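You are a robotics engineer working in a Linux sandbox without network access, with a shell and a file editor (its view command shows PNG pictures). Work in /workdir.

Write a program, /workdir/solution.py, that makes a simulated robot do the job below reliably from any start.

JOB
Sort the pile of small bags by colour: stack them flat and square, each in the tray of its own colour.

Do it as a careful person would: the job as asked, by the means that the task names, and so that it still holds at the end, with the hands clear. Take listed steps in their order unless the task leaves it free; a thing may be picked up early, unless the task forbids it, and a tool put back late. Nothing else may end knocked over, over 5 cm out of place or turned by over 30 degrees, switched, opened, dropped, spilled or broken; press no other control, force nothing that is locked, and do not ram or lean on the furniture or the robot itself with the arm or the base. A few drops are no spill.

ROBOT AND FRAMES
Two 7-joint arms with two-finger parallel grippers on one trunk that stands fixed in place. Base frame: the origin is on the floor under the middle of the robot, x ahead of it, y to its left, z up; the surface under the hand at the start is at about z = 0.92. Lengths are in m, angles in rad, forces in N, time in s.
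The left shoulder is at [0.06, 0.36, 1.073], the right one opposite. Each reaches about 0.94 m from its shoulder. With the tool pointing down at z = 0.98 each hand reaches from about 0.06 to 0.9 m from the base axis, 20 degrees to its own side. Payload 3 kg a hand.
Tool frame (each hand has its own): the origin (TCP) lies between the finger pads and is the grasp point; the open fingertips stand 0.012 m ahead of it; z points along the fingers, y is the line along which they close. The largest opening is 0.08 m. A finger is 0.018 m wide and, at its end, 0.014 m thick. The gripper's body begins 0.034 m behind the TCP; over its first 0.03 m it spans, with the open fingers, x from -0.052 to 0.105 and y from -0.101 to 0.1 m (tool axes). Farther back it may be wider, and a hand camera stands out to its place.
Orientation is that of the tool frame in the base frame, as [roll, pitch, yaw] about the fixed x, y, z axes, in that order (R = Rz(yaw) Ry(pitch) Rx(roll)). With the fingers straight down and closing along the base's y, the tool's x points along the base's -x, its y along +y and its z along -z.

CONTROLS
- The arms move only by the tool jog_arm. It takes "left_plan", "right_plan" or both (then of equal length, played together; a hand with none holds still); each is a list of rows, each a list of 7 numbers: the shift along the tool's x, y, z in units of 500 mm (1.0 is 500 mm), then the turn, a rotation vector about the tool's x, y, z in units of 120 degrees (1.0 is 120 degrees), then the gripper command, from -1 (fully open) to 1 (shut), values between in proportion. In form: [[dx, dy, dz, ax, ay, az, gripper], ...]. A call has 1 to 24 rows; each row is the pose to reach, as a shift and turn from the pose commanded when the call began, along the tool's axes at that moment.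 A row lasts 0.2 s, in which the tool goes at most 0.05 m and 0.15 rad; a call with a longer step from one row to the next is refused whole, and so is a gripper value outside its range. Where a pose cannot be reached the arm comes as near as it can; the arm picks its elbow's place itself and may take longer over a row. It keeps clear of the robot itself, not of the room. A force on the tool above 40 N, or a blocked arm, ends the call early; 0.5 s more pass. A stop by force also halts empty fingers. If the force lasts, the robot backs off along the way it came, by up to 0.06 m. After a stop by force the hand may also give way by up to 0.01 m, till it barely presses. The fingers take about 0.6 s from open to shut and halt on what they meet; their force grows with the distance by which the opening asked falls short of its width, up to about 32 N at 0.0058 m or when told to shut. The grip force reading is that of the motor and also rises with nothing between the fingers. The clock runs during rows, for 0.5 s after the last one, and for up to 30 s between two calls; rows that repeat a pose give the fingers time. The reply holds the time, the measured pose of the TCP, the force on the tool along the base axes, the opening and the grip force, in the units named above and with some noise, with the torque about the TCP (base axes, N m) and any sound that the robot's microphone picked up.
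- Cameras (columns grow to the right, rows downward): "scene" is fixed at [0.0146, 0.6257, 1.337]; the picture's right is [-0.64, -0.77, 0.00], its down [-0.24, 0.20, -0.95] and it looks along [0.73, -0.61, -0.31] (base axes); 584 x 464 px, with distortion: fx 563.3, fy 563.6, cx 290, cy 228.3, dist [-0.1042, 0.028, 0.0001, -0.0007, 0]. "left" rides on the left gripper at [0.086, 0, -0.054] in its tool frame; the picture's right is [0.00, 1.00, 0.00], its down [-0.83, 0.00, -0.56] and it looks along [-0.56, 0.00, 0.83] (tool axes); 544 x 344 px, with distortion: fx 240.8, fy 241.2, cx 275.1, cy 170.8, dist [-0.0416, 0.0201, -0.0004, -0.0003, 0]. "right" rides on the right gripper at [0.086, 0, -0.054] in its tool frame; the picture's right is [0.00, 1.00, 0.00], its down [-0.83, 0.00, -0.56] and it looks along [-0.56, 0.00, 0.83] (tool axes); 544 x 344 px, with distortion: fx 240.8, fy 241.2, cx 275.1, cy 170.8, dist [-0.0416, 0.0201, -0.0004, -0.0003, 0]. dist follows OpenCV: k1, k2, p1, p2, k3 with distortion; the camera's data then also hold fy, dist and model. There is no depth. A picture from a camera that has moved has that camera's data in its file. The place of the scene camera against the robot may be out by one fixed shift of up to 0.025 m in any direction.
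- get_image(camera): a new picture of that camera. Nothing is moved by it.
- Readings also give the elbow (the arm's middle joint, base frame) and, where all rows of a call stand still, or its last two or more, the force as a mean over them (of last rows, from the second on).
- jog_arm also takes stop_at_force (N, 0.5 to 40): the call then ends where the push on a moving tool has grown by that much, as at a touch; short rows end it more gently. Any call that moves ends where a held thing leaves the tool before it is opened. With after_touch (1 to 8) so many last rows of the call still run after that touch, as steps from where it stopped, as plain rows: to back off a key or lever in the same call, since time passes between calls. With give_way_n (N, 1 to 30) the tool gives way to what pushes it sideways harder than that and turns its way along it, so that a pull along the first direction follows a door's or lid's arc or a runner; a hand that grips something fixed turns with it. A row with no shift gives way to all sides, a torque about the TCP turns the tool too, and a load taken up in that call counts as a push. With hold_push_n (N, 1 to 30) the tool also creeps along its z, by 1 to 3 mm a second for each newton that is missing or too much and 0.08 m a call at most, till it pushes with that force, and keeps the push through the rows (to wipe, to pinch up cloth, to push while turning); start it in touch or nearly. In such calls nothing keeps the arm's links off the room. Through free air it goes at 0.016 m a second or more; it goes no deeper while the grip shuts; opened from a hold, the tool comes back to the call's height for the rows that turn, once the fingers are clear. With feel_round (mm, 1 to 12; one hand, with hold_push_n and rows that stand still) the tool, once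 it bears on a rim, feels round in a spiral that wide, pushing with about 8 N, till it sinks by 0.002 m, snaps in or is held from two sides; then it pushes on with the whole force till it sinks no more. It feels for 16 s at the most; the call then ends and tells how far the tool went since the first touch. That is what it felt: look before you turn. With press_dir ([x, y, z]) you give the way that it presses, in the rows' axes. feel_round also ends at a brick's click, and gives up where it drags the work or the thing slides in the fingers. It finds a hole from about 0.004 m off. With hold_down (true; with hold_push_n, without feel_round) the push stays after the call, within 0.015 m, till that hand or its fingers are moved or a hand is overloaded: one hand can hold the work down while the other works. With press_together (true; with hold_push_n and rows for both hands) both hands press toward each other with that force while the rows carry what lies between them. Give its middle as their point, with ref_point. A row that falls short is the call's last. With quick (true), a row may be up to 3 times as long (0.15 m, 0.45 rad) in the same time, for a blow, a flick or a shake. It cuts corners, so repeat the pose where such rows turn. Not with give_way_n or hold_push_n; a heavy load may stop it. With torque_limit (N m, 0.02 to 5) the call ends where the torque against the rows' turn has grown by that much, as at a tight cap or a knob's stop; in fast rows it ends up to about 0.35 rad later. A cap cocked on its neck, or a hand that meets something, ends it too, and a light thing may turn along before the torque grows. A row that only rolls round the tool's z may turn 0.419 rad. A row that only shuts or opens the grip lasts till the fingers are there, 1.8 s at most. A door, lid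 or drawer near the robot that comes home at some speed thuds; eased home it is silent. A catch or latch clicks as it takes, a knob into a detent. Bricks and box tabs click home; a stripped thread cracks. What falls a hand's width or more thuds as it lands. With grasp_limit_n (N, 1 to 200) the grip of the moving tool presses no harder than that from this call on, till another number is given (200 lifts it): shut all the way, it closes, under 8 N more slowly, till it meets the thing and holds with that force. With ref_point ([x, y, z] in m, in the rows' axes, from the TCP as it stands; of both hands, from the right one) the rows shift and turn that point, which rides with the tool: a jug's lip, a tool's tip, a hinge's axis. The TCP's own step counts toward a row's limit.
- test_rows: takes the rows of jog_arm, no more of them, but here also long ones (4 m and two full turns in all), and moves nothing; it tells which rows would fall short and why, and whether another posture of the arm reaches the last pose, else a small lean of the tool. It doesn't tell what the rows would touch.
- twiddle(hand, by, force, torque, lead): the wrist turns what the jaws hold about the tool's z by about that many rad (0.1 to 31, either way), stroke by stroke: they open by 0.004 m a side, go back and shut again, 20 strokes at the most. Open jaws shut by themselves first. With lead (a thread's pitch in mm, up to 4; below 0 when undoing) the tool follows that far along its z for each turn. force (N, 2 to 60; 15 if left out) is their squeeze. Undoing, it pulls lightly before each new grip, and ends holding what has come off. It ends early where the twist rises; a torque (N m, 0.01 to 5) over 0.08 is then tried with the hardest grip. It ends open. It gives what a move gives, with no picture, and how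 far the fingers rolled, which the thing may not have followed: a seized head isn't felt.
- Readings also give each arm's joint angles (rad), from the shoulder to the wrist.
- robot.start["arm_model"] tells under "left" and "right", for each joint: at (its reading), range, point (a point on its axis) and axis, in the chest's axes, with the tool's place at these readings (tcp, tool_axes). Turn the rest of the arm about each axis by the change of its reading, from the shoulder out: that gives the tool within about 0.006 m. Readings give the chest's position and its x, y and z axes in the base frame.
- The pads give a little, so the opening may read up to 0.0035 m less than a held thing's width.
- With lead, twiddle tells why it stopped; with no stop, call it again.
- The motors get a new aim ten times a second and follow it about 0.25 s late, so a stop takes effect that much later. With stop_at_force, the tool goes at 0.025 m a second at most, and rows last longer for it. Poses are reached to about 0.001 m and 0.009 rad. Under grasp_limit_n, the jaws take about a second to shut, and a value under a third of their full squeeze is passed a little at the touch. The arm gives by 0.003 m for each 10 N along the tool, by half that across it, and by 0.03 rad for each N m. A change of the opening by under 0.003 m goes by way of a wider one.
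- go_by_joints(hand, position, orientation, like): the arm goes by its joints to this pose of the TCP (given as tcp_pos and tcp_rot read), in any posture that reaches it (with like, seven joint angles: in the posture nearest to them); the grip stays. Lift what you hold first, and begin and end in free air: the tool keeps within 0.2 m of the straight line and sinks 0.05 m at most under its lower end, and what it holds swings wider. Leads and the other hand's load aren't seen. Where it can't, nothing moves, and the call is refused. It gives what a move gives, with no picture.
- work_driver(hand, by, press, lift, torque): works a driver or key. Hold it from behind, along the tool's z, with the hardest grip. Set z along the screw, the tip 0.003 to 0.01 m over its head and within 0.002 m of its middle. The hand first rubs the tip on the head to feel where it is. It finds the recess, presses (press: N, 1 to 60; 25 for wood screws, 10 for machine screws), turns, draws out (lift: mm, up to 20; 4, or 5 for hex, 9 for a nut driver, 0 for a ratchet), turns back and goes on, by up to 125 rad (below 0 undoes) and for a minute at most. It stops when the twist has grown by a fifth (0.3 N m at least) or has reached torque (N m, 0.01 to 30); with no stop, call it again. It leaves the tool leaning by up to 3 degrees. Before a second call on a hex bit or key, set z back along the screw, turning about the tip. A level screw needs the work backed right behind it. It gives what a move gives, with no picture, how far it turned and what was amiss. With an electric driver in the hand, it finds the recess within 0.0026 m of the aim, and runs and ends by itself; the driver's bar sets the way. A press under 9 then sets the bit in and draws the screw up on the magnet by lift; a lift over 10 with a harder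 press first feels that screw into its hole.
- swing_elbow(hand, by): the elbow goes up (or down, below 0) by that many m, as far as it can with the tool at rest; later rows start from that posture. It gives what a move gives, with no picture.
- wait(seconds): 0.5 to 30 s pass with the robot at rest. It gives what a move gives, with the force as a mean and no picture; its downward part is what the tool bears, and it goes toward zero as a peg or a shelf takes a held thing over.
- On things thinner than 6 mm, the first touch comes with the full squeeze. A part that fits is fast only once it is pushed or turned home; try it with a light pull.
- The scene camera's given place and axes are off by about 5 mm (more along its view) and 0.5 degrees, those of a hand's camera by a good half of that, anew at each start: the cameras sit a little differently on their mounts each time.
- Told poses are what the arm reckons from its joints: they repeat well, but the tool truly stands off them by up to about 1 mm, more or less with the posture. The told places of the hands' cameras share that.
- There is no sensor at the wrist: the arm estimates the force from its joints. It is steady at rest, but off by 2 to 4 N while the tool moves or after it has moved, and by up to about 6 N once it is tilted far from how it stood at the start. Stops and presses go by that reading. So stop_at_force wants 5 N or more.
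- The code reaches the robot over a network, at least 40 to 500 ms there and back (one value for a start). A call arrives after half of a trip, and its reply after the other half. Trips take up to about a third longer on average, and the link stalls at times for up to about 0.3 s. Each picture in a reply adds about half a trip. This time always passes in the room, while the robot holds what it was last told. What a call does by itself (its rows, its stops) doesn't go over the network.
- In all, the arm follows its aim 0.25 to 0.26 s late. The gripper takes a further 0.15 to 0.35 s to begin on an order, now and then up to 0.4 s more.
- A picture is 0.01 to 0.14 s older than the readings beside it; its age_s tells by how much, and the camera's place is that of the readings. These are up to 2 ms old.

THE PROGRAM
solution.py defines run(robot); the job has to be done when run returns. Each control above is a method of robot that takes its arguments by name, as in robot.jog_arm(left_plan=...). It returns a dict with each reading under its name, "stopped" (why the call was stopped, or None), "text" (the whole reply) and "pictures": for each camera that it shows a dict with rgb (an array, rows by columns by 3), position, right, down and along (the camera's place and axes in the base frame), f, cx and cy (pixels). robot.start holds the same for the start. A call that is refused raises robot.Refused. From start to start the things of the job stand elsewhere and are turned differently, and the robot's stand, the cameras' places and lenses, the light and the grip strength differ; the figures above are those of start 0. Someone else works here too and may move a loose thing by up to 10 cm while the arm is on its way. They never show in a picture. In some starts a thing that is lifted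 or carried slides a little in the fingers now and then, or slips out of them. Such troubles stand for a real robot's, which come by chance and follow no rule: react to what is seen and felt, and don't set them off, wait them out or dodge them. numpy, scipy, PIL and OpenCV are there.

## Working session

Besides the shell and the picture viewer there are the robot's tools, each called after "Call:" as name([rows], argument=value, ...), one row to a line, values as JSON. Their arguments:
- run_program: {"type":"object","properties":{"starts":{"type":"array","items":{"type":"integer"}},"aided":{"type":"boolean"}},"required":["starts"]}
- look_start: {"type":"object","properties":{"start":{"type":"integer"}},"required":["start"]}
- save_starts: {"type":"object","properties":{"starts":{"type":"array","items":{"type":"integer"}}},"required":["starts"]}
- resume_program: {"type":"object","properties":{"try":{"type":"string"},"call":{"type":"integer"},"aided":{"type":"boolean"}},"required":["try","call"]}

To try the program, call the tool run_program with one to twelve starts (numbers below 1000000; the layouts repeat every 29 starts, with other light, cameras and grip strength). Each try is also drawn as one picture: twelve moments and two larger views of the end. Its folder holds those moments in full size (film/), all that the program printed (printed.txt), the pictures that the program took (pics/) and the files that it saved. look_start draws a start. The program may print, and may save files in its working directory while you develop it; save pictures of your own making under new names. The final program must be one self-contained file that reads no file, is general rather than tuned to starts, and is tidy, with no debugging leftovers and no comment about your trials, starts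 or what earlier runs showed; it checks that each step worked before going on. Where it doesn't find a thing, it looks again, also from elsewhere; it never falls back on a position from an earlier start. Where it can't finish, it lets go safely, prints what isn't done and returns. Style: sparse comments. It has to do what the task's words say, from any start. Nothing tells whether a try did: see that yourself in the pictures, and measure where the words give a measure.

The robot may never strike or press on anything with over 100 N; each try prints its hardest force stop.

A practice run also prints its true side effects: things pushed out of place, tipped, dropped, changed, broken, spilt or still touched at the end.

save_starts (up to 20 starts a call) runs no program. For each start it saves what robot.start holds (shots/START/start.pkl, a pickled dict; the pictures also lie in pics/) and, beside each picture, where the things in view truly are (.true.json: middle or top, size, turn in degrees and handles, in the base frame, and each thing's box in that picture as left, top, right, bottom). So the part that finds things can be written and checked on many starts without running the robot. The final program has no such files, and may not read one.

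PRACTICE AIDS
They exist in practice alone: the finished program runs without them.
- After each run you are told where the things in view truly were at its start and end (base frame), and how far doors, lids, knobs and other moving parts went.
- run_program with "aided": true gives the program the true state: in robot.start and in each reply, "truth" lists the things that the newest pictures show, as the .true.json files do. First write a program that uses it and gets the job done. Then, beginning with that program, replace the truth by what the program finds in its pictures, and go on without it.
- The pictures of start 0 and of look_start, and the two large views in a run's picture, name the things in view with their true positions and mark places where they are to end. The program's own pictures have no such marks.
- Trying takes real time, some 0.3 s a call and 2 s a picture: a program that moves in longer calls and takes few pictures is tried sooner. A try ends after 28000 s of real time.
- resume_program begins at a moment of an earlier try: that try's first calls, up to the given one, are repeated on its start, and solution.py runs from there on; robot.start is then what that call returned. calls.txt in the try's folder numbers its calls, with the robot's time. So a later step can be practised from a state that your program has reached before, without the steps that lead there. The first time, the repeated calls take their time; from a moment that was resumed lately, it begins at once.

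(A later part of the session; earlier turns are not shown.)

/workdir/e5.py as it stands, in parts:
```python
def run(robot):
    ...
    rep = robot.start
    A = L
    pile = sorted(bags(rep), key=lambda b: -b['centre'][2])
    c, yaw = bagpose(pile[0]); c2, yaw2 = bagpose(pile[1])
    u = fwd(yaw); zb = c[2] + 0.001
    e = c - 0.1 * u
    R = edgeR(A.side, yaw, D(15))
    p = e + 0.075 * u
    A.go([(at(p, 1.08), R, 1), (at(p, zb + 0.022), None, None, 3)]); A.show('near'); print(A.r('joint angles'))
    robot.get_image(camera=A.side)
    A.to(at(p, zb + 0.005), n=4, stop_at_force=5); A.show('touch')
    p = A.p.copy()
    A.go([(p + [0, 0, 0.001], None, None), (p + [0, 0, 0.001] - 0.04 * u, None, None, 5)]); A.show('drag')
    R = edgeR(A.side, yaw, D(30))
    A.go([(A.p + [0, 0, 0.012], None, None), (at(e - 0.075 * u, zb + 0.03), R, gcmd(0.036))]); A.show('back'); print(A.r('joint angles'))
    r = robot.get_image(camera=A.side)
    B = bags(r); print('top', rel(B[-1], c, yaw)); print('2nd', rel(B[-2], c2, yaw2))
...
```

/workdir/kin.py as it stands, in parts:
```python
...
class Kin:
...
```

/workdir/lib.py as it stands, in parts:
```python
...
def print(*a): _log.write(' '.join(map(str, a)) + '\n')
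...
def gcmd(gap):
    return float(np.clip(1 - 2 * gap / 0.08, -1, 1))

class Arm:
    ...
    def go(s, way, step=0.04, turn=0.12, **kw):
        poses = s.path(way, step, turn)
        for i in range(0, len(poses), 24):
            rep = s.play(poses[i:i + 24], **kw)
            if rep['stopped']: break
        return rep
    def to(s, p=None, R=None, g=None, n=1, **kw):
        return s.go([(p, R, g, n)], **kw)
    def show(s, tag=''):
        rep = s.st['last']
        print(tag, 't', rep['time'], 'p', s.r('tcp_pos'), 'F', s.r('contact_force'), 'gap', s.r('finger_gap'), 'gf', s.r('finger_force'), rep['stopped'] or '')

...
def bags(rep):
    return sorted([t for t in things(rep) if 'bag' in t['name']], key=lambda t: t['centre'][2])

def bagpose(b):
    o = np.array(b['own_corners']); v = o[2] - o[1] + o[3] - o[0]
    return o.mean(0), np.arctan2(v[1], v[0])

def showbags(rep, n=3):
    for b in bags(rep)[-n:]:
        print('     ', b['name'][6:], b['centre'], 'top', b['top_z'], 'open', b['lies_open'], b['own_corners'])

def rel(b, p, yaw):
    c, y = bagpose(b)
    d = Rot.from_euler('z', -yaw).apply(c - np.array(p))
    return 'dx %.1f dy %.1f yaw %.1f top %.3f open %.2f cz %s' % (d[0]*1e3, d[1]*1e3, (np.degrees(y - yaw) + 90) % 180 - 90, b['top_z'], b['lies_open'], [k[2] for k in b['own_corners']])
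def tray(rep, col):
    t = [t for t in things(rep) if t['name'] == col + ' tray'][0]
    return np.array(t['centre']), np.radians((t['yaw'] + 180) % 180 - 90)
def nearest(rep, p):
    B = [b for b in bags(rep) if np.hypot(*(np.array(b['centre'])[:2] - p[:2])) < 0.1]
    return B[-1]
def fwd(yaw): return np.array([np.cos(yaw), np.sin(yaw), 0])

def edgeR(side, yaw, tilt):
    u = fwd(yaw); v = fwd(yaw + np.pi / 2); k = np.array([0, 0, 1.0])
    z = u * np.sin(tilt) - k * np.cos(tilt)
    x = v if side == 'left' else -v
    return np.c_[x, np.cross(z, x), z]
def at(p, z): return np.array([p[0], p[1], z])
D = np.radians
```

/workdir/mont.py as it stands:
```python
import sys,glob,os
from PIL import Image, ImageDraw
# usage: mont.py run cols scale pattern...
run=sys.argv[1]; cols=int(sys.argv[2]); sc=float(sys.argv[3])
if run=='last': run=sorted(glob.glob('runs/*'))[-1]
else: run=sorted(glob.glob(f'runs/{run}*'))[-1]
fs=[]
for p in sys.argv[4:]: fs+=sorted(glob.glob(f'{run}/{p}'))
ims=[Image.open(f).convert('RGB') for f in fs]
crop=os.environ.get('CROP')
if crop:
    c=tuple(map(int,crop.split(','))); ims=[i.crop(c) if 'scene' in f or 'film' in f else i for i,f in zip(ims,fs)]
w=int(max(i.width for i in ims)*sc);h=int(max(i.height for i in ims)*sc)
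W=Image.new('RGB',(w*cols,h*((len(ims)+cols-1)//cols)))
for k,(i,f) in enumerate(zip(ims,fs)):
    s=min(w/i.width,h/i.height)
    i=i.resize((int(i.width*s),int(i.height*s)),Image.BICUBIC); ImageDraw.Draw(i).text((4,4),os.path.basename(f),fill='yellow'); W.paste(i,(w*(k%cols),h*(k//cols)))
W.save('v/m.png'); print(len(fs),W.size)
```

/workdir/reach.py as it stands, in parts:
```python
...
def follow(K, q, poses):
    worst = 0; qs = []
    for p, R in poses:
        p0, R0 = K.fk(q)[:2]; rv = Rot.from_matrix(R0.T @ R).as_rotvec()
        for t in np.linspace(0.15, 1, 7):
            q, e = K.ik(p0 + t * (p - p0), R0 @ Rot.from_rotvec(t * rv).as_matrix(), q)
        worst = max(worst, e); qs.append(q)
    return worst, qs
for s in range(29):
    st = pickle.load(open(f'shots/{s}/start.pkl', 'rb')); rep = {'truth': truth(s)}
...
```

Call:
run_program(starts=[13,14], aided=true)

```text
start 13: the program ran to its end; ended at 22 s after 14 calls; force stops 0; side effects: none; picture: runs/010_start13/film.png
truly, at the start (base frame, m): small blue bag middle [0.553, 0.15, 0.951], its own corners [[0.461, 0.245, 0.95], [0.431, 0.098, 0.95], [0.626, 0.058, 0.95], [0.657, 0.205, 0.95]], 100% lying open; small blue bag middle [0.554, 0.159, 0.957], its own corners [[0.464, 0.256, 0.957], [0.431, 0.11, 0.956], [0.626, 0.067, 0.956], [0.659, 0.213, 0.956]], 100% lying open; small blue bag middle [0.551, 0.147, 0.959], its own corners [[0.467, 0.25, 0.959], [0.424, 0.106, 0.958], [0.616, 0.05, 0.958], [0.658, 0.194, 0.958]], 100% lying open; small blue bag middle [0.553, 0.148, 0.967], its own corners [[0.468, 0.249, 0.967], [0.428, 0.105, 0.966], [0.621, 0.052, 0.966], [0.66, 0.196, 0.966]], 100% lying open; small red bag middle [0.553, 0.163, 0.953], its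 own corners [[0.456, 0.253, 0.952], [0.434, 0.105, 0.952], [0.632, 0.075, 0.952], [0.654, 0.224, 0.952]], 100% lying open; small red bag middle [0.556, 0.158, 0.961], its own corners [[0.466, 0.255, 0.961], [0.433, 0.109, 0.96], [0.628, 0.065, 0.96], [0.661, 0.212, 0.96]], 100% lying open; small red bag middle [0.556, 0.161, 0.965], its own corners [[0.466, 0.258, 0.964], [0.433, 0.112, 0.965], [0.628, 0.067, 0.964], [0.661, 0.214, 0.964]], 100% lying open; small red bag middle [0.551, 0.148, 0.971], its own corners [[0.468, 0.251, 0.971], [0.424, 0.108, 0.971], [0.616, 0.05, 0.97], [0.659, 0.193, 0.97]], 100% lying open; small green bag middle [0.55, 0.151, 0.955], its own corners [[0.453, 0.241, 0.954], [0.431, 0.092, 0.954], [0.629, 0.064, 0.954], [0.651, 0.212, 0.954]], 100% lying open; small green bag middle [0.553, 0.147, 0.963], its own corners [[0.455, 0.237, 0.963], [0.434, 0.088, 0.962], [0.632, 0.061, 0.962], [0.653, 0.209, 0.962]], 100% lying open; small green bag middle [0.558, 0.157, 0.969], its own corners [[0.474, 0.26, 0.969], [0.432, 0.116, 0.969], [0.623, 0.06, 0.968], [0.666, 0.204, 0.968]], 100% lying open; blue tray middle [0.827, 0.076, 0.928], turned -90.0 degrees; red tray middle [0.827, -0.111, 0.928], turned -90.0 degrees; green tray middle [0.827, 0.263, 0.928], turned -90.0 degrees; flask cup middle [0.7, -0.28, 1.152], turned -70.0 degrees; vacuum flask middle [0.7, -0.28, 1.046], turned -70.0 degrees
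truly, at the end (base frame, m): small blue bag middle [0.553, 0.15, 0.951], its own corners [[0.461, 0.245, 0.95], [0.43, 0.098, 0.95], [0.626, 0.058, 0.95], [0.657, 0.205, 0.95]], 100% lying open; small blue bag middle [0.554, 0.16, 0.957], its own corners [[0.463, 0.257, 0.956], [0.431, 0.11, 0.956], [0.626, 0.067, 0.956], [0.659, 0.213, 0.956]], 100% lying open; small blue bag middle [0.55, 0.147, 0.959], its own corners [[0.466, 0.25, 0.958], [0.424, 0.106, 0.958], [0.616, 0.05, 0.958], [0.658, 0.194, 0.958]], 100% lying open; small blue bag middle [0.552, 0.148, 0.967], its own corners [[0.467, 0.25, 0.966], [0.427, 0.105, 0.966], [0.62, 0.052, 0.966], [0.66, 0.197, 0.966]], 100% lying open; small red bag middle [0.553, 0.163, 0.953], its own corners [[0.455, 0.253, 0.952], [0.434, 0.105, 0.952], [0.631, 0.076, 0.952], [0.653, 0.224, 0.952]], 100% lying open; small red bag middle [0.556, 0.158, 0.961], its own corners [[0.466, 0.255, 0.96], [0.433, 0.109, 0.96], [0.628, 0.066, 0.96], [0.661, 0.212, 0.96]], 100% lying open; small red bag middle [0.556, 0.161, 0.965], its own corners [[0.466, 0.258, 0.964], [0.432, 0.112, 0.964], [0.627, 0.068, 0.964], [0.66, 0.214, 0.964]], 100% lying open; small red bag middle [0.51, 0.162, 0.971], its own corners [[0.427, 0.265, 0.967], [0.384, 0.121, 0.967], [0.575, 0.063, 0.971], [0.618, 0.207, 0.971]], 100% lying open; small green bag middle [0.55, 0.151, 0.955], its own corners [[0.452, 0.241, 0.954], [0.431, 0.092, 0.954], [0.629, 0.064, 0.954], [0.65, 0.212, 0.954]], 100% lying open; small green bag middle [0.553, 0.148, 0.963], its own corners [[0.454, 0.237, 0.962], [0.434, 0.088, 0.962], [0.632, 0.061, 0.962], [0.653, 0.209, 0.962]], 100% lying open; small green bag middle [0.556, 0.158, 0.969], its own corners [[0.472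, 0.261, 0.968], [0.429, 0.117, 0.968], [0.621, 0.061, 0.969], [0.664, 0.204, 0.968]], 100% lying open; blue tray middle [0.827, 0.076, 0.928], turned -90.0 degrees; red tray middle [0.827, -0.111, 0.928], turned -90.0 degrees; green tray middle [0.827, 0.263, 0.928], turned -90.0 degrees; flat brown box middle [0.545, 0.156, 0.935], turned -103.0 degrees; flask cup middle [0.7, -0.28, 1.152], turned -70.0 degrees

start 14: the program ran to its end; ended at 15 s after 14 calls; force stops 0; side effects: none; picture: runs/010_start14/film.png
truly, at the start (base frame, m): small blue bag middle [0.578, 0.276, 0.951], its own corners [[0.484, 0.369, 0.95], [0.457, 0.221, 0.95], [0.654, 0.186, 0.95], [0.681, 0.333, 0.95]], 100% lying open; small blue bag middle [0.579, 0.286, 0.957], its own corners [[0.486, 0.38, 0.957], [0.457, 0.233, 0.956], [0.653, 0.194, 0.956], [0.682, 0.342, 0.956]], 100% lying open; small blue bag middle [0.576, 0.273, 0.959], its own corners [[0.489, 0.374, 0.959], [0.451, 0.229, 0.958], [0.644, 0.177, 0.958], [0.683, 0.322, 0.958]], 100% lying open; small blue bag middle [0.579, 0.274, 0.967], its own corners [[0.49, 0.373, 0.967], [0.454, 0.228, 0.966], [0.648, 0.179, 0.966], [0.685, 0.325, 0.966]], 100% lying open; small red bag middle [0.578, 0.289, 0.953], its own corners [[0.478, 0.377, 0.952], [0.46, 0.228, 0.952], [0.659, 0.203, 0.952], [0.677, 0.352, 0.952]], 100% lying open; small red bag middle [0.581, 0.284, 0.961], its own corners [[0.489, 0.379, 0.961], [0.459, 0.232, 0.96], [0.656, 0.193, 0.96], [0.685, 0.34, 0.96]], 100% lying open; small red bag middle [0.581, 0.287, 0.965], its own corners [[0.489, 0.382, 0.964], [0.459, 0.235, 0.965], [0.655, 0.195, 0.964], [0.685, 0.342, 0.964]], 100% lying open; small red bag middle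 [0.576, 0.274, 0.971], its own corners [[0.491, 0.375, 0.971], [0.451, 0.231, 0.971], [0.643, 0.177, 0.97], [0.683, 0.322, 0.97]], 100% lying open; small green bag middle [0.575, 0.277, 0.955], its own corners [[0.476, 0.365, 0.954], [0.458, 0.216, 0.954], [0.656, 0.192, 0.954], [0.674, 0.341, 0.954]], 100% lying open; small green bag middle [0.578, 0.274, 0.963], its own corners [[0.478, 0.36, 0.963], [0.461, 0.211, 0.962], [0.66, 0.189, 0.962], [0.677, 0.338, 0.962]], 100% lying open; small green bag middle [0.583, 0.283, 0.969], its own corners [[0.496, 0.384, 0.969], [0.458, 0.239, 0.969], [0.651, 0.188, 0.968], [0.69, 0.332, 0.968]], 100% lying open; blue tray middle [0.827, 0.126, 0.928], turned -90.0 degrees; red tray middle [0.838, -0.068, 0.928], turned -90.0 degrees; green tray middle [0.827, 0.313, 0.928], turned -90.0 degrees; flask cup middle [0.7, -0.23, 1.152], turned -70.0 degrees; vacuum flask middle [0.7, -0.23, 1.046], turned -70.0 degrees
truly, at the end (base frame, m): small blue bag middle [0.578, 0.276, 0.951], its own corners [[0.484, 0.369, 0.95], [0.457, 0.221, 0.95], [0.654, 0.186, 0.95], [0.681, 0.333, 0.95]], 100% lying open; small blue bag middle [0.579, 0.286, 0.957], its own corners [[0.486, 0.38, 0.956], [0.457, 0.233, 0.956], [0.653, 0.194, 0.956], [0.682, 0.342, 0.956]], 100% lying open; small blue bag middle [0.576, 0.273, 0.959], its own corners [[0.489, 0.374, 0.959], [0.451, 0.229, 0.958], [0.644, 0.177, 0.958], [0.683, 0.322, 0.958]], 100% lying open; small blue bag middle [0.578, 0.274, 0.967], its own corners [[0.49, 0.373, 0.966], [0.454, 0.228, 0.966], [0.648, 0.179, 0.966], [0.684, 0.325, 0.966]], 100% lying open; small red bag middle [0.578, 0.289, 0.953], its own corners [[0.478, 0.377, 0.952], [0.46, 0.228, 0.952], [0.659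, 0.203, 0.952], [0.677, 0.352, 0.952]], 100% lying open; small red bag middle [0.581, 0.284, 0.961], its own corners [[0.488, 0.379, 0.961], [0.459, 0.232, 0.96], [0.656, 0.193, 0.96], [0.685, 0.34, 0.96]], 100% lying open; small red bag middle [0.581, 0.287, 0.965], its own corners [[0.488, 0.382, 0.964], [0.459, 0.235, 0.964], [0.655, 0.195, 0.964], [0.684, 0.342, 0.964]], 100% lying open; small red bag middle [0.537, 0.284, 0.971], its own corners [[0.452, 0.386, 0.967], [0.412, 0.241, 0.967], [0.604, 0.188, 0.971], [0.645, 0.332, 0.971]], 100% lying open; small green bag middle [0.575, 0.277, 0.955], its own corners [[0.476, 0.365, 0.954], [0.458, 0.216, 0.954], [0.656, 0.192, 0.954], [0.674, 0.341, 0.954]], 100% lying open; small green bag middle [0.578, 0.274, 0.963], its own corners [[0.478, 0.36, 0.962], [0.461, 0.211, 0.962], [0.66, 0.189, 0.962], [0.677, 0.338, 0.962]], 100% lying open; small green bag middle [0.581, 0.284, 0.969], its own corners [[0.495, 0.385, 0.968], [0.456, 0.24, 0.968], [0.649, 0.188, 0.969], [0.688, 0.333, 0.968]], 100% lying open; blue tray middle [0.827, 0.126, 0.928], turned -90.0 degrees; red tray middle [0.838, -0.068, 0.928], turned -90.0 degrees; green tray middle [0.827, 0.313, 0.928], turned -90.0 degrees; flat brown box middle [0.57, 0.282, 0.935], turned -101.0 degrees; flask cup middle [0.7, -0.23, 1.152], turned -70.0 degrees
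```

```bash
cd /workdir; for d in $(ls -d runs/* | tail -2); do echo $d; cat $d/log.txt; done;  python3 mont.py last 3 0.9 'pics/00[1-9]*.png' 'pics/0[1-9]*.png'
```

```text
runs/010_start13
near t 4.6 p [0.5419, 0.1504, 0.9875] F [0.8, 0.5, 1.3] gap 0.0799 gf 0.0 
drag t 7.4 p [0.5309, 0.154, 0.9836] F [1.8, 2.0, 1.7] gap 0.0799 gf 0.0 
0.0 -12 -1 -0 -1 -0 0 -0 -0 -0 -0 0 top_z 0.971
drag t 11.4 p [0.5301, 0.1545, 0.9831] F [1.8, 0.8, 1.9] gap 0.0799 gf 0.0 
0.001 -12 0 -0 0 0 -0 0 0 0 0 0 top_z 0.972
drag t 15.4 p [0.5305, 0.1539, 0.9822] F [1.6, 0.7, 3.3] gap 0.0799 gf 0.0 
0.002 -10 -1 1 1 0 0 0 0 0 0 0 top_z 0.971
drag t 19.5 p [0.5306, 0.154, 0.9809] F [2.6, 1.0, 1.5] gap 0.0799 gf 0.0 
0.003 -9 -1 -1 -1 -0 -0 -0 -0 -0 -1 -0 top_z 0.971
real 1798027147.8196523 100.84998726844788
runs/010_start14
near t 4.4 p [0.5665, 0.2765, 0.988] F [-0.6, -0.4, 1.0] gap 0.0799 gf 0.0 
drag t 6.3 p [0.5553, 0.2796, 0.9839] F [-1.4, -0.5, 1.2] gap 0.0799 gf 0.1 
0.0 -12 0 0 0 0 -0 0 0 0 0 0 top_z 0.971
drag t 9.0 p [0.555, 0.2801, 0.9826] F [0.3, -0.3, 2.9] gap 0.0799 gf 0.0 
0.001 -11 -0 0 0 0 0 0 0 0 0 0 top_z 0.971
drag t 11.6 p [0.5557, 0.2797, 0.9822] F [-1.6, 0.3, 3.0] gap 0.0799 gf 0.0 
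0.002 -10 -2 -0 -0 0 -0 0 0 0 0 0 top_z 0.971
drag t 14.3 p [0.5558, 0.2799, 0.9814] F [1.8, 0.1, 2.8] gap 0.0799 gf 0.0 
0.003 -7 0 0 0 0 0 0 0 0 0 0 top_z 0.971
real 1798027147.906972 84.9413070678711
5 (1467, 618)
```

```bash
cd /workdir; cat >> lib.py <<'E'

def lip(side, E, yaw, tilt, gap, depth):
    """TCP pose with point E on the lower pad, depth from the tip."""
    R = edgeR(side, yaw, tilt); u = fwd(yaw)
    up = u * np.cos(tilt) + np.array([0, 0, np.sin(tilt)])
    return E + (depth - 0.012) * R[:, 2] + gap / 2 * up, R
def shifts(r, ref):
    out = []
    for b in bags(r)[::-1]:
        c, y = bagpose(b)
        k = min(ref, key=lambda q: abs(q['centre'][2] - b['centre'][2]) + (q['name'] != b['name']))
        c0, y0 = bagpose(k); out.append('%.0f' % ((c - c0) @ fwd(y0) * 1e3))
    return ' '.join(out)
Z = np.array([0, 0, 1.0])
E
cat > e7.py <<'E'
def run(robot):
    t0 = time.time()
    st = {'last': robot.start}
    L = Arm(robot, 'left', st)
    rep = robot.start
    A = L
    c, yaw = bagpose(bags(rep)[-1])
    u = fwd(yaw); zb = c[2] + 0.001
    R = edgeR(A.side, yaw, 0)
    p = c + 0.012 * u; z = zb + 0.011
    A.go([(at(p, 1.05), R, -1), (at(p, z + 0.004), None, None, 2), (at(p, z), None, None, 2), (at(p - 0.03 * u, z), None, None, 4)]); A.show('drag')
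    g = 0.05
    E = at(c - 0.13 * u, zb - 0.003)
    A.go([(A.p + 0.015 * Z, None, None), (*lip(A.side, E - 0.02 * u + 0.015 * Z, yaw, D(30), g, 0.015), gcmd(g))]); A.show('back')
    r = robot.get_image(camera=A.side); print(shifts(r, bags(rep)))
    b = bags(r)[-1]; c, yaw = bagpose(b); u = fwd(yaw); E = np.mean(b['own_corners'][:2], 0)
    A.go([(*lip(A.side, E - 0.015 * u, yaw, D(30), g, 0.015), None, 2), (*lip(A.side, E + 0.003 * u, yaw, D(30), g, 0.015), None, 2)]); A.show('in')
    robot.get_image(camera='scene'); robot.get_image(camera=A.side)
    A.go([(*lip(A.side, E + 0.008 * u + 0.022 * Z, yaw, D(45), g, 0.015), None, 3)]); A.show('raise')
    robot.get_image(camera='scene'); robot.get_image(camera=A.side)
    A.to(g=1); A.show('shut')
    robot.get_image(camera='scene'); r = robot.get_image(camera=A.side); showbags(r, 1); print(shifts(r, bags(rep)))
    for tilt in (45, 60):
        A.go([(at(c - 0.03 * u, 1.15), edgeR(A.side, yaw, D(tilt)), 1, 4), (None, None, None, 3)]); A.show('up'); print(A.r('joint angles'))
        r = robot.get_image(camera='scene'); showbags(r, 1); print(shifts(r, bags(rep)))
    robot.get_image(camera=A.side)
    tc, ty = tray(rep, 'blue'); u = fwd(ty)
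    for dx, z, tilt in [(-0.01, 1.11, 55), (-0.02, 1.07, 50), (-0.04, 1.035, 45), (-0.06, 1.0, 35)]:
        A.go([(at(tc + dx * u, z), edgeR(A.side, ty, D(tilt)), 1, 3)]); A.show('lay')
        r = robot.get_image(camera='scene'); showbags(r, 0 if 0 else 1) if z > 1.1 else print([b['own_corners'] for b in bags(r) if b['centre'][0] > 0.72])
    robot.get_image(camera=A.side)
    A.to(g=-1); A.show('open')
    r = robot.get_image(camera='scene'); print(rel(nearest(r, tc), tc, ty))
    A.go([(at(tc - 0.1 * u, 1.08), None, None)])
    r = robot.get_image(camera=A.side); print(rel(nearest(r, tc), tc, ty))
    print('real', time.time() - t0)
E
cat lib.py e7.py > solution.py
```

```text
(no output)
```

Call:
run_program(starts=[13], aided=true)

```text
start 13: the program ran to its end; ended at 41 s after 30 calls; force stops 0; side effects: none; picture: runs/011_start13/film.png
truly, at the start (base frame, m): small blue bag middle [0.553, 0.15, 0.951], its own corners [[0.461, 0.245, 0.95], [0.431, 0.098, 0.95], [0.626, 0.058, 0.95], [0.657, 0.205, 0.95]], 100% lying open; small blue bag middle [0.554, 0.159, 0.957], its own corners [[0.464, 0.256, 0.957], [0.431, 0.11, 0.956], [0.626, 0.067, 0.956], [0.659, 0.213, 0.956]], 100% lying open; small blue bag middle [0.551, 0.147, 0.959], its own corners [[0.467, 0.25, 0.959], [0.424, 0.106, 0.958], [0.616, 0.05, 0.958], [0.658, 0.194, 0.958]], 100% lying open; small blue bag middle [0.553, 0.148, 0.967], its own corners [[0.468, 0.249, 0.967], [0.428, 0.105, 0.966], [0.621, 0.052, 0.966], [0.66, 0.196, 0.966]], 100% lying open; small red bag middle [0.553, 0.163, 0.953], its own corners [[0.456, 0.253, 0.952], [0.434, 0.105, 0.952], [0.632, 0.075, 0.952], [0.654, 0.224, 0.952]], 100% lying open; small red bag middle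 [0.556, 0.158, 0.961], its own corners [[0.466, 0.255, 0.961], [0.433, 0.109, 0.96], [0.628, 0.065, 0.96], [0.661, 0.212, 0.96]], 100% lying open; small red bag middle [0.556, 0.161, 0.965], its own corners [[0.466, 0.258, 0.964], [0.433, 0.112, 0.965], [0.628, 0.067, 0.964], [0.661, 0.214, 0.964]], 100% lying open; small red bag middle [0.551, 0.148, 0.971], its own corners [[0.468, 0.251, 0.971], [0.424, 0.108, 0.971], [0.616, 0.05, 0.97], [0.659, 0.193, 0.97]], 100% lying open; small green bag middle [0.55, 0.151, 0.955], its own corners [[0.453, 0.241, 0.954], [0.431, 0.092, 0.954], [0.629, 0.064, 0.954], [0.651, 0.212, 0.954]], 100% lying open; small green bag middle [0.553, 0.147, 0.963], its own corners [[0.455, 0.237, 0.963], [0.434, 0.088, 0.962], [0.632, 0.061, 0.962], [0.653, 0.209, 0.962]], 100% lying open; small green bag middle [0.558, 0.157, 0.969], its own corners [[0.474, 0.26, 0.969], [0.432, 0.116, 0.969], [0.623, 0.06, 0.968], [0.666, 0.204, 0.968]], 100% lying open; blue tray middle [0.827, 0.076, 0.928], turned -90.0 degrees; red tray middle [0.827, -0.111, 0.928], turned -90.0 degrees; green tray middle [0.827, 0.263, 0.928], turned -90.0 degrees; flask cup middle [0.7, -0.28, 1.152], turned -70.0 degrees; vacuum flask middle [0.7, -0.28, 1.046], turned -70.0 degrees
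truly, at the end (base frame, m): small blue bag middle [0.553, 0.15, 0.951], its own corners [[0.461, 0.245, 0.95], [0.431, 0.098, 0.95], [0.626, 0.058, 0.95], [0.657, 0.205, 0.95]], 100% lying open; small blue bag middle [0.554, 0.159, 0.957], its own corners [[0.464, 0.256, 0.957], [0.431, 0.11, 0.956], [0.626, 0.067, 0.956], [0.659, 0.213, 0.956]], 100% lying open; small blue bag middle [0.551, 0.147, 0.959], its own corners [[0.467, 0.25, 0.959], [0.424, 0.106, 0.958], [0.616, 0.05, 0.958], [0.658, 0.194, 0.958]], 100% lying open; small blue bag middle [0.553, 0.148, 0.967], its own corners [[0.468, 0.249, 0.967], [0.428, 0.105, 0.967], [0.621, 0.052, 0.966], [0.66, 0.196, 0.966]], 100% lying open; small red bag middle [0.553, 0.163, 0.953], its own corners [[0.456, 0.253, 0.952], [0.434, 0.105, 0.952], [0.632, 0.075, 0.952], [0.654, 0.224, 0.952]], 100% lying open; small red bag middle [0.556, 0.158, 0.961], its own corners [[0.466, 0.255, 0.961], [0.433, 0.109, 0.961], [0.628, 0.065, 0.96], [0.661, 0.212, 0.96]], 100% lying open; small red bag middle [0.556, 0.161, 0.965], its own corners [[0.466, 0.258, 0.964], [0.433, 0.112, 0.965], [0.628, 0.068, 0.964], [0.661, 0.214, 0.964]], 100% lying open; small red bag middle [0.823, 0.075, 0.927], its own corners [[0.714, 0.15, 0.937], [0.714, 0.0, 0.937], [0.913, 0.001, 0.925], [0.913, 0.151, 0.925]], 100% lying open; small green bag middle [0.55, 0.151, 0.955], its own corners [[0.453, 0.241, 0.954], [0.431, 0.092, 0.954], [0.629, 0.064, 0.954], [0.651, 0.212, 0.954]], 100% lying open; small green bag middle [0.553, 0.147, 0.963], its own corners [[0.455, 0.237, 0.963], [0.434, 0.088, 0.962], [0.632, 0.061, 0.962], [0.653, 0.209, 0.962]], 100% lying open; small green bag middle [0.558, 0.157, 0.969], its own corners [[0.474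, 0.26, 0.969], [0.431, 0.116, 0.969], [0.623, 0.06, 0.968], [0.666, 0.204, 0.968]], 100% lying open; blue tray middle [0.827, 0.076, 0.928], turned -90.0 degrees; red tray middle [0.827, -0.111, 0.928], turned -90.0 degrees; green tray middle [0.827, 0.263, 0.928], turned -90.0 degrees; flask cup middle [0.7, -0.28, 1.152], turned -70.0 degrees; vacuum flask middle [0.7, -0.28, 1.046], turned -70.0 degrees
```

```bash
cd /workdir; cat $(ls -d runs/* | tail -1)/log.txt;  CROP=60,130,540,430 python3 mont.py last 4 0.8 'pics/00[1-9]*.png' 'pics/0[1-9]*.png'
```

```text
drag t 5.6 p [0.5248, 0.1553, 0.9829] F [1.5, 1.1, 1.9] gap 0.0799 gf 0.0 
back t 7.7 p [0.4204, 0.1878, 0.9934] F [1.7, 0.9, 0.3] gap 0.05 gf 0.0 
-29 -0 0 -0 0 0 0 0 0 0 0
in t 10.2 p [0.443, 0.1802, 0.9788] F [0.0, 2.4, 0.6] gap 0.05 gf 0.2 
raise t 13.1 p [0.4441, 0.18, 1.0064] F [0.0, 3.3, -0.3] gap 0.05 gf 0.1 
shut t 16.3 p [0.4439, 0.1798, 1.0063] F [-0.1, 2.7, -0.4] gap 0.002 gf 40.0 
      red bag [0.538, 0.152, 0.977] top 1.008 open 1.0 [[0.462, 0.253, 1.006], [0.418, 0.109, 1.005], [0.602, 0.054, 0.971], [0.645, 0.198, 0.971]]
-10 -0 0 -0 0 0 0 0 0 0 0
up t 20.0 p [0.4842, 0.1674, 1.1501] F [-1.0, 3.6, 0.8] gap 0.002 gf 40.3 
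[0.253, -0.597, 0.182, 2.749, -0.051, 0.206, -1.37]
      red bag [0.53, 0.153, 1.056] top 1.153 open 0.47 [[0.505, 0.239, 1.153], [0.462, 0.096, 1.153], [0.537, 0.073, 0.971], [0.581, 0.216, 0.971]]
-21 -0 0 -0 0 0 0 0 0 0 0
up t 23.1 p [0.4851, 0.1673, 1.1498] F [0.3, 4.0, 1.2] gap 0.002 gf 40.0 
[0.084, -0.569, 0.34, 2.871, -0.077, -0.225, -1.299]
      red bag [0.529, 0.154, 1.058] top 1.154 open 0.44 [[0.504, 0.239, 1.153], [0.463, 0.096, 1.154], [0.53, 0.075, 0.972], [0.572, 0.219, 0.971]]
-25 -0 0 -0 0 0 0 0 0 0 0
lay t 27.3 p [0.8166, 0.0757, 1.1112] F [-0.6, 2.8, 2.1] gap 0.002 gf 39.6 
      red bag [0.858, 0.076, 1.014] top 1.113 open 0.35 [[0.816, 0.151, 1.112], [0.817, 0.002, 1.113], [0.877, 0.0, 0.927], [0.877, 0.15, 0.926]]
lay t 29.5 p [0.8074, 0.0759, 1.0698] F [0.8, 2.1, 1.6] gap 0.002 gf 40.0 
[[[0.806, 0.151, 1.072], [0.805, 0.001, 1.07], [0.879, 0.0, 0.925], [0.877, 0.15, 0.925]]]
lay t 31.8 p [0.7877, 0.0754, 1.0348] F [1.2, 2.5, 2.3] gap 0.002 gf 40.0 
[[[0.783, 0.15, 1.037], [0.782, 0.001, 1.032], [0.879, 0.0, 0.925], [0.877, 0.15, 0.925]]]
lay t 34.0 p [0.7672, 0.0754, 0.9999] F [0.0, 2.1, 2.7] gap 0.002 gf 39.6 
[[[0.759, 0.149, 0.999], [0.759, 0.002, 0.994], [0.879, 0.0, 0.925], [0.877, 0.15, 0.925]]]
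open t 37.4 p [0.7671, 0.0754, 0.9998] F [1.4, 2.6, 2.2] gap 0.0797 gf 0.0 
dx -5.5 dy -0.3 yaw 0.2 top 0.981 open 0.99 cz [0.977, 0.977, 0.925, 0.925]
dx -13.5 dy -0.5 yaw 0.3 top 0.937 open 1.00 cz [0.937, 0.937, 0.925, 0.925]
real 170.20444059371948
17 (1740, 1375)
```

View /workdir/v/m.png

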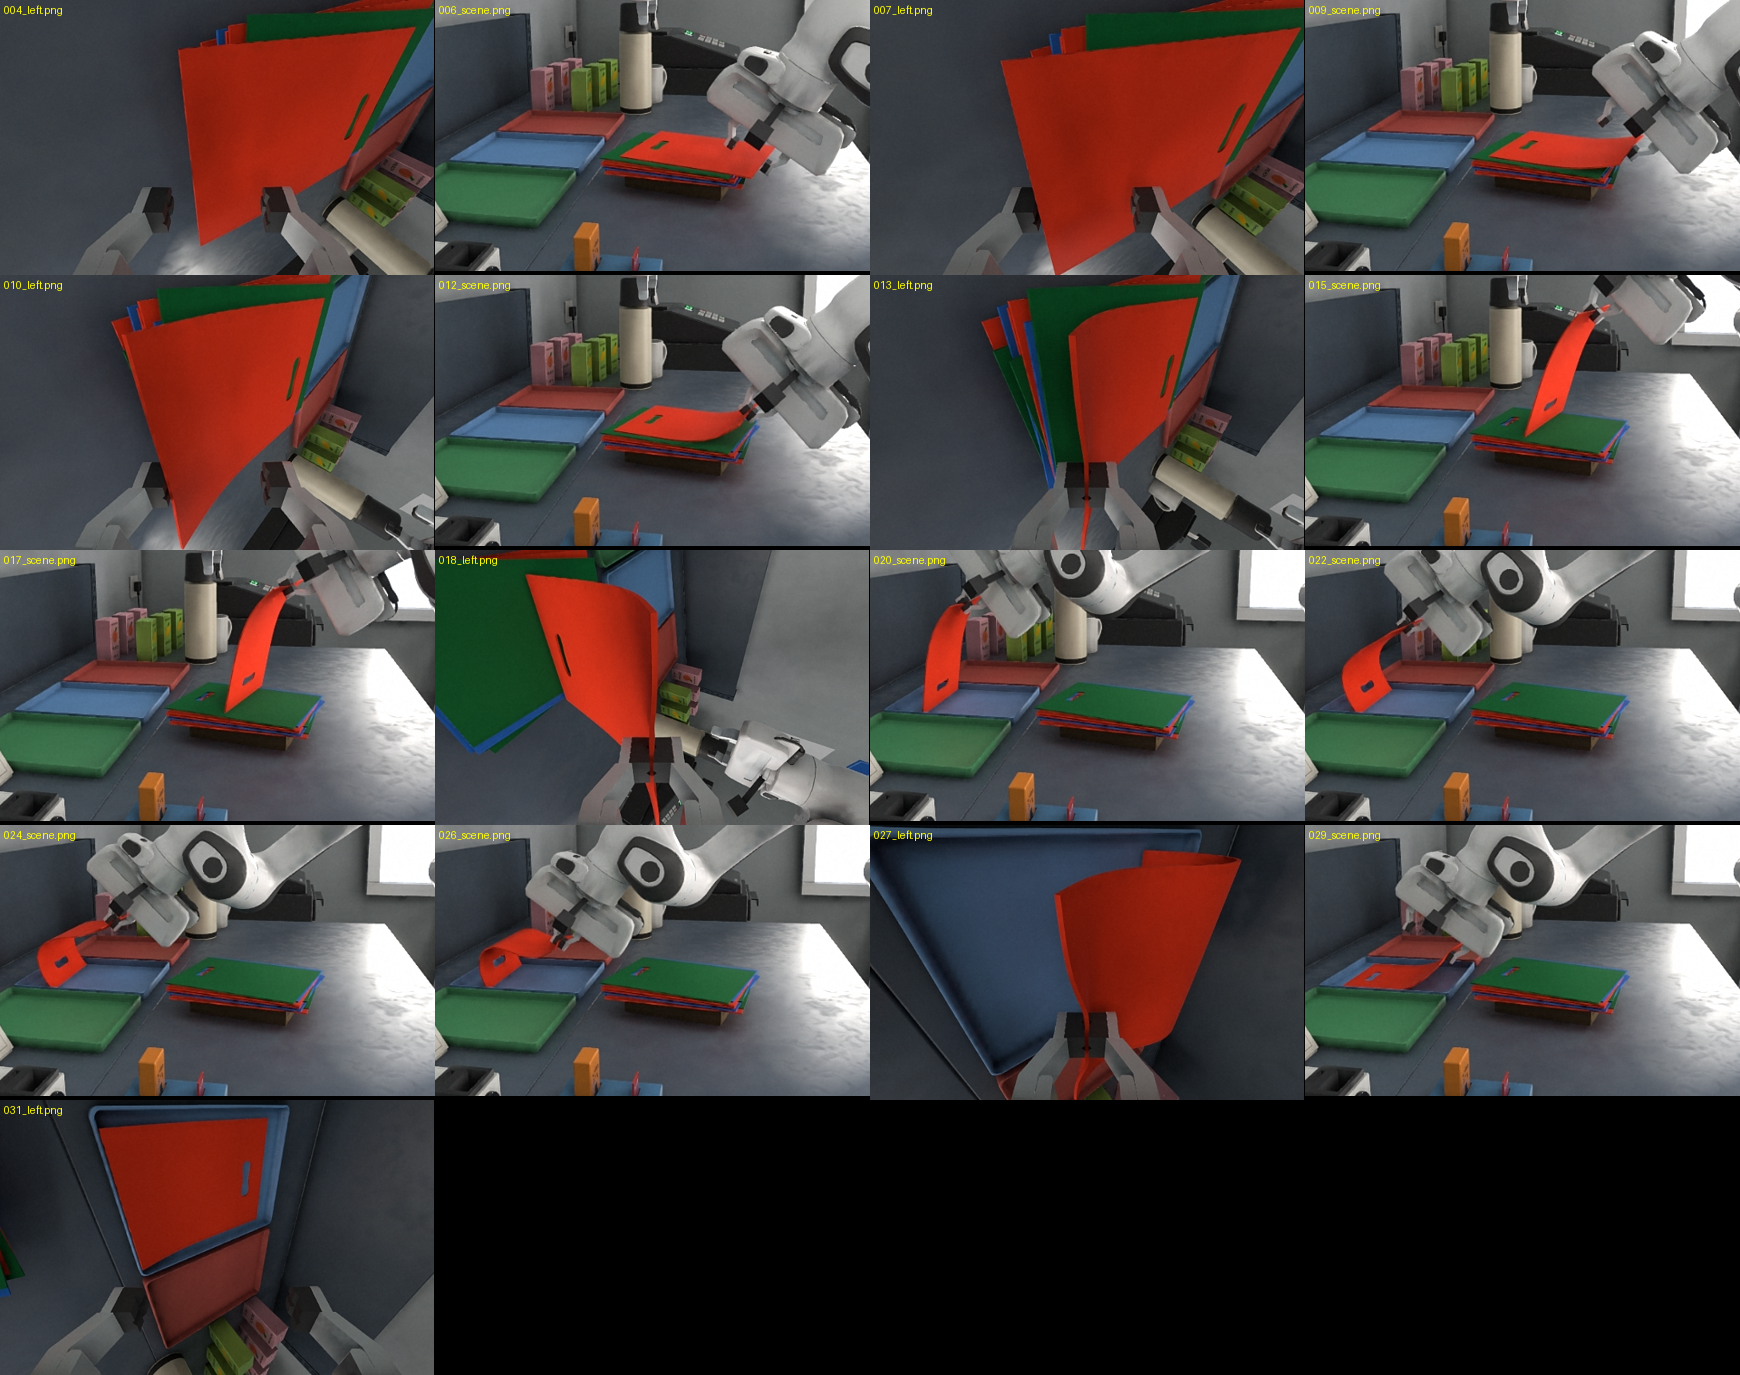

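```bash
cd /workdir; cat > rod.py <<'E'
import numpy as np
from scipy.optimize import minimize
N=37; L=0.185; ds=L/N
def shape(a,th,h):
    x=0.012*np.sin(th)+np.cumsum(ds*np.sin(a)); z=h-0.012*np.cos(th)-np.cumsum(ds*np.cos(a)); return x,z
def solve(th,h,lb,fx=0,a0=None):
    def f(a):
        x,z=shape(a,th,h); d=np.diff(np.r_[th,a]); w=np.ones(N); w[0]=2
        pen=np.minimum(z,0)
        E=0.5*lb**3*np.sum(w*d*d)/ds+ds*z.sum()+0.5*300*np.sum(pen**2)-fx*x[-1]
        g=lb**3*(w*d-np.r_[(w*d)[1:],0])/ds
        gz=np.cumsum((ds+300*pen)[::-1])[::-1]
        return E*1e3,(g+gz*ds*np.sin(a)-fx*ds*np.cos(a))*1e3
    a=minimize(f,np.full(N,th) if a0 is None else a0,jac=True,method='BFGS',options={'gtol':1e-6}).x
    x,z=shape(a,th,h); return x[-1],z[-1],1/np.abs(np.diff(np.r_[th,a])/ds).max(),a
for lb in (0.04,0.05,0.06,0.07):
    print(lb,[ (t,np.round([solve(np.radians(t),0.3,lb)[0],0.3-solve(np.radians(t),0.3,lb)[1]],3).tolist()) for t in (30,45,55,65,75)])
for lb in (0.055,):
  for h,t in [(0.18,50),(0.17,50),(0.16,45),(0.14,45),(0.12,40),(0.10,35),(0.08,30),(0.07,30),(0.06,30),(0.05,25),(0.04,20),(0.035,45)]:
    a0=np.linspace(np.radians(t),1.5,N)
    print(h,t,[np.round(solve(np.radians(t),h,lb,fx,a0)[:3],4).tolist() for fx in (-0.03,0,0.03)])
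E
python3 rod.py
cat > reach2.py <<'E'
exec(open('reach.py').read().split('for s in range')[0])
st = pickle.load(open('shots/0/start.pkl', 'rb'))
for side,ys in (('left',(0.313,0.213,0.126,0.076,0.026,-0.024,-0.074)),('right',(-0.272,-0.17,-0.07,-0.024,0.026))):
    K=Kin(st,side)
    for y in ys:
        out=f'{side} {y:6.3f}'
        for dx,z,t in [(0.045,1.135,45),(0.045,1.135,55),(0.035,1.135,65),(0.0,1.135,55),(-0.07,0.995,30)]:
            w,qs=follow(K,K.q0,[([0.55,0.1,1.1],edgeR(side,0,0)),([0.55,0.1,1.17],edgeR(side,0,D(45))),(np.array([0.827+dx+(0.012 if y==-0.07 else 0),y,z]),edgeR(side,0,D(t)))])
            out+=f' | e{w*1e3:3.0f} q4 {qs[-1][3]:.2f} q6 {qs[-1][5]:5.2f}'
        print(out)
E
python3 reach2.py
```

```text
0.04 [(30, [0.017, 0.194]), (45, [0.024, 0.191]), (55, [0.029, 0.188]), (65, [0.033, 0.184]), (75, [0.037, 0.18])]
0.05 [(30, [0.022, 0.193]), (45, [0.032, 0.189]), (55, [0.038, 0.186]), (65, [0.044, 0.181]), (75, [0.049, 0.176])]
0.06 [(30, [0.029, 0.193]), (45, [0.042, 0.187]), (55, [0.05, 0.183]), (65, [0.058, 0.178]), (75, [0.066, 0.172])]
0.07 [(30, [0.036, 0.192]), (45, [0.053, 0.185]), (55, [0.064, 0.18]), (65, [0.074, 0.173]), (75, [0.084, 0.165])]
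0.18 50 [[-0.0202, 0.0012, 0.0351], [0.0712, -0.0002, 0.0526], [0.0979, 0.0111, 0.0568]]
0.17 50 [[0.0898, -0.0003, 0.0524], [0.0944, -0.0002, 0.0561], [0.0979, 0.0011, 0.0568]]
0.16 45 [[0.1021, -0.0003, 0.0556], [0.1091, -0.0002, 0.0666], [0.1117, -0.0001, 0.0738]]
0.14 45 [[0.1204, -0.0003, 0.0568], [0.1288, -0.0002, 0.0724], [0.1328, -0.0001, 0.0879]]
0.12 40 [[0.1335, -0.0001, 0.0707], [0.1396, -0.0002, 0.0885], [0.1452, -0.0002, 0.1166]]
0.1 35 [[0.1482, -0.0, 0.0744], [0.1514, -0.0, 0.0881], [0.1541, -0.0, 0.104]]
0.08 30 [[0.1602, -0.0, 0.0764], [0.1619, -0.0, 0.088], [0.1634, -0.0, 0.1016]]
0.07 30 [[0.1663, -0.0, 0.0771], [0.1674, -0.0, 0.0872], [0.1685, -0.0, 0.0987]]
0.06 30 [[0.1717, -0.0, 0.0754], [0.1724, -0.0, 0.0833], [0.1731, -0.0, 0.0914]]
0.05 25 [[0.1747, -0.0, 0.0615], [0.1751, -0.0, 0.0635], [0.1755, -0.0, 0.0597]]
0.04 20 [[0.1775, -0.0, 0.0396], [0.1777, -0.0, 0.038], [0.1779, -0.0, 0.0365]]
0.035 45 [[0.1864, -0.0, 0.0814], [0.1866, -0.0, 0.0841], [0.1867, -0.0, 0.0842]]
left  0.313 | e  0 q4 1.51 q6  0.35 | e  0 q4 1.58 q6  0.12 | e  0 q4 1.48 q6 -0.03 | e  0 q4 1.77 q6  0.05 | e  0 q4 1.99 q6  0.28
left  0.213 | e  0 q4 1.42 q6  0.44 | e  0 q4 1.48 q6  0.25 | e  0 q4 1.46 q6  0.15 | e  0 q4 1.67 q6  0.19 | e  0 q4 1.91 q6  0.36
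left  0.126 | e  0 q4 1.27 q6  0.56 | e  0 q4 1.34 q6  0.39 | e  0 q4 1.39 q6  0.31 | e  0 q4 1.55 q6  0.34 | e  0 q4 1.78 q6  0.46
left  0.076 | e  0 q4 1.14 q6  0.65 | e  0 q4 1.23 q6  0.48 | e  0 q4 1.31 q6  0.40 | e  0 q4 1.46 q6  0.44 | e  0 q4 1.69 q6  0.54
left  0.026 | e  0 q4 0.95 q6  0.75 | e  0 q4 1.09 q6  0.58 | e  0 q4 1.20 q6  0.49 | e  0 q4 1.35 q6  0.53 | e  0 q4 1.57 q6  0.62
left -0.024 | e  0 q4 0.58 q6  0.91 | e  0 q4 0.88 q6  0.69 | e  0 q4 1.05 q6  0.58 | e  0 q4 1.20 q6  0.63 | e  0 q4 1.43 q6  0.71
left -0.074 | e 21 q4 0.55 q6  0.83 | e  4 q4 0.55 q6  0.69 | e  0 q4 0.81 q6  0.68 | e  0 q4 1.00 q6  0.74 | e  0 q4 1.26 q6  0.81
right -0.272 | e  0 q4 1.49 q6  0.38 | e  0 q4 1.56 q6  0.14 | e  0 q4 1.49 q6 -0.05 | e  0 q4 1.76 q6  0.07 | e  0 q4 1.96 q6  0.30
right -0.170 | e  0 q4 1.36 q6  0.48 | e  0 q4 1.44 q6  0.26 | e  0 q4 1.44 q6  0.12 | e  0 q4 1.64 q6  0.21 | e  0 q4 1.86 q6  0.39
right -0.070 | e  0 q4 1.03 q6  0.66 | e  0 q4 1.16 q6  0.45 | e  0 q4 1.25 q6  0.30 | e  0 q4 1.41 q6  0.38 | e  0 q4 1.63 q6  0.53
right -0.024 | e  0 q4 0.96 q6  0.72 | e  0 q4 1.10 q6  0.51 | e  0 q4 1.21 q6  0.38 | e  0 q4 1.36 q6  0.46 | e  0 q4 1.58 q6  0.58
right  0.026 | e  0 q4 0.56 q6  0.89 | e  0 q4 0.89 q6  0.63 | e  0 q4 1.06 q6  0.47 | e  0 q4 1.21 q6  0.55 | e  0 q4 1.44 q6  0.67
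```

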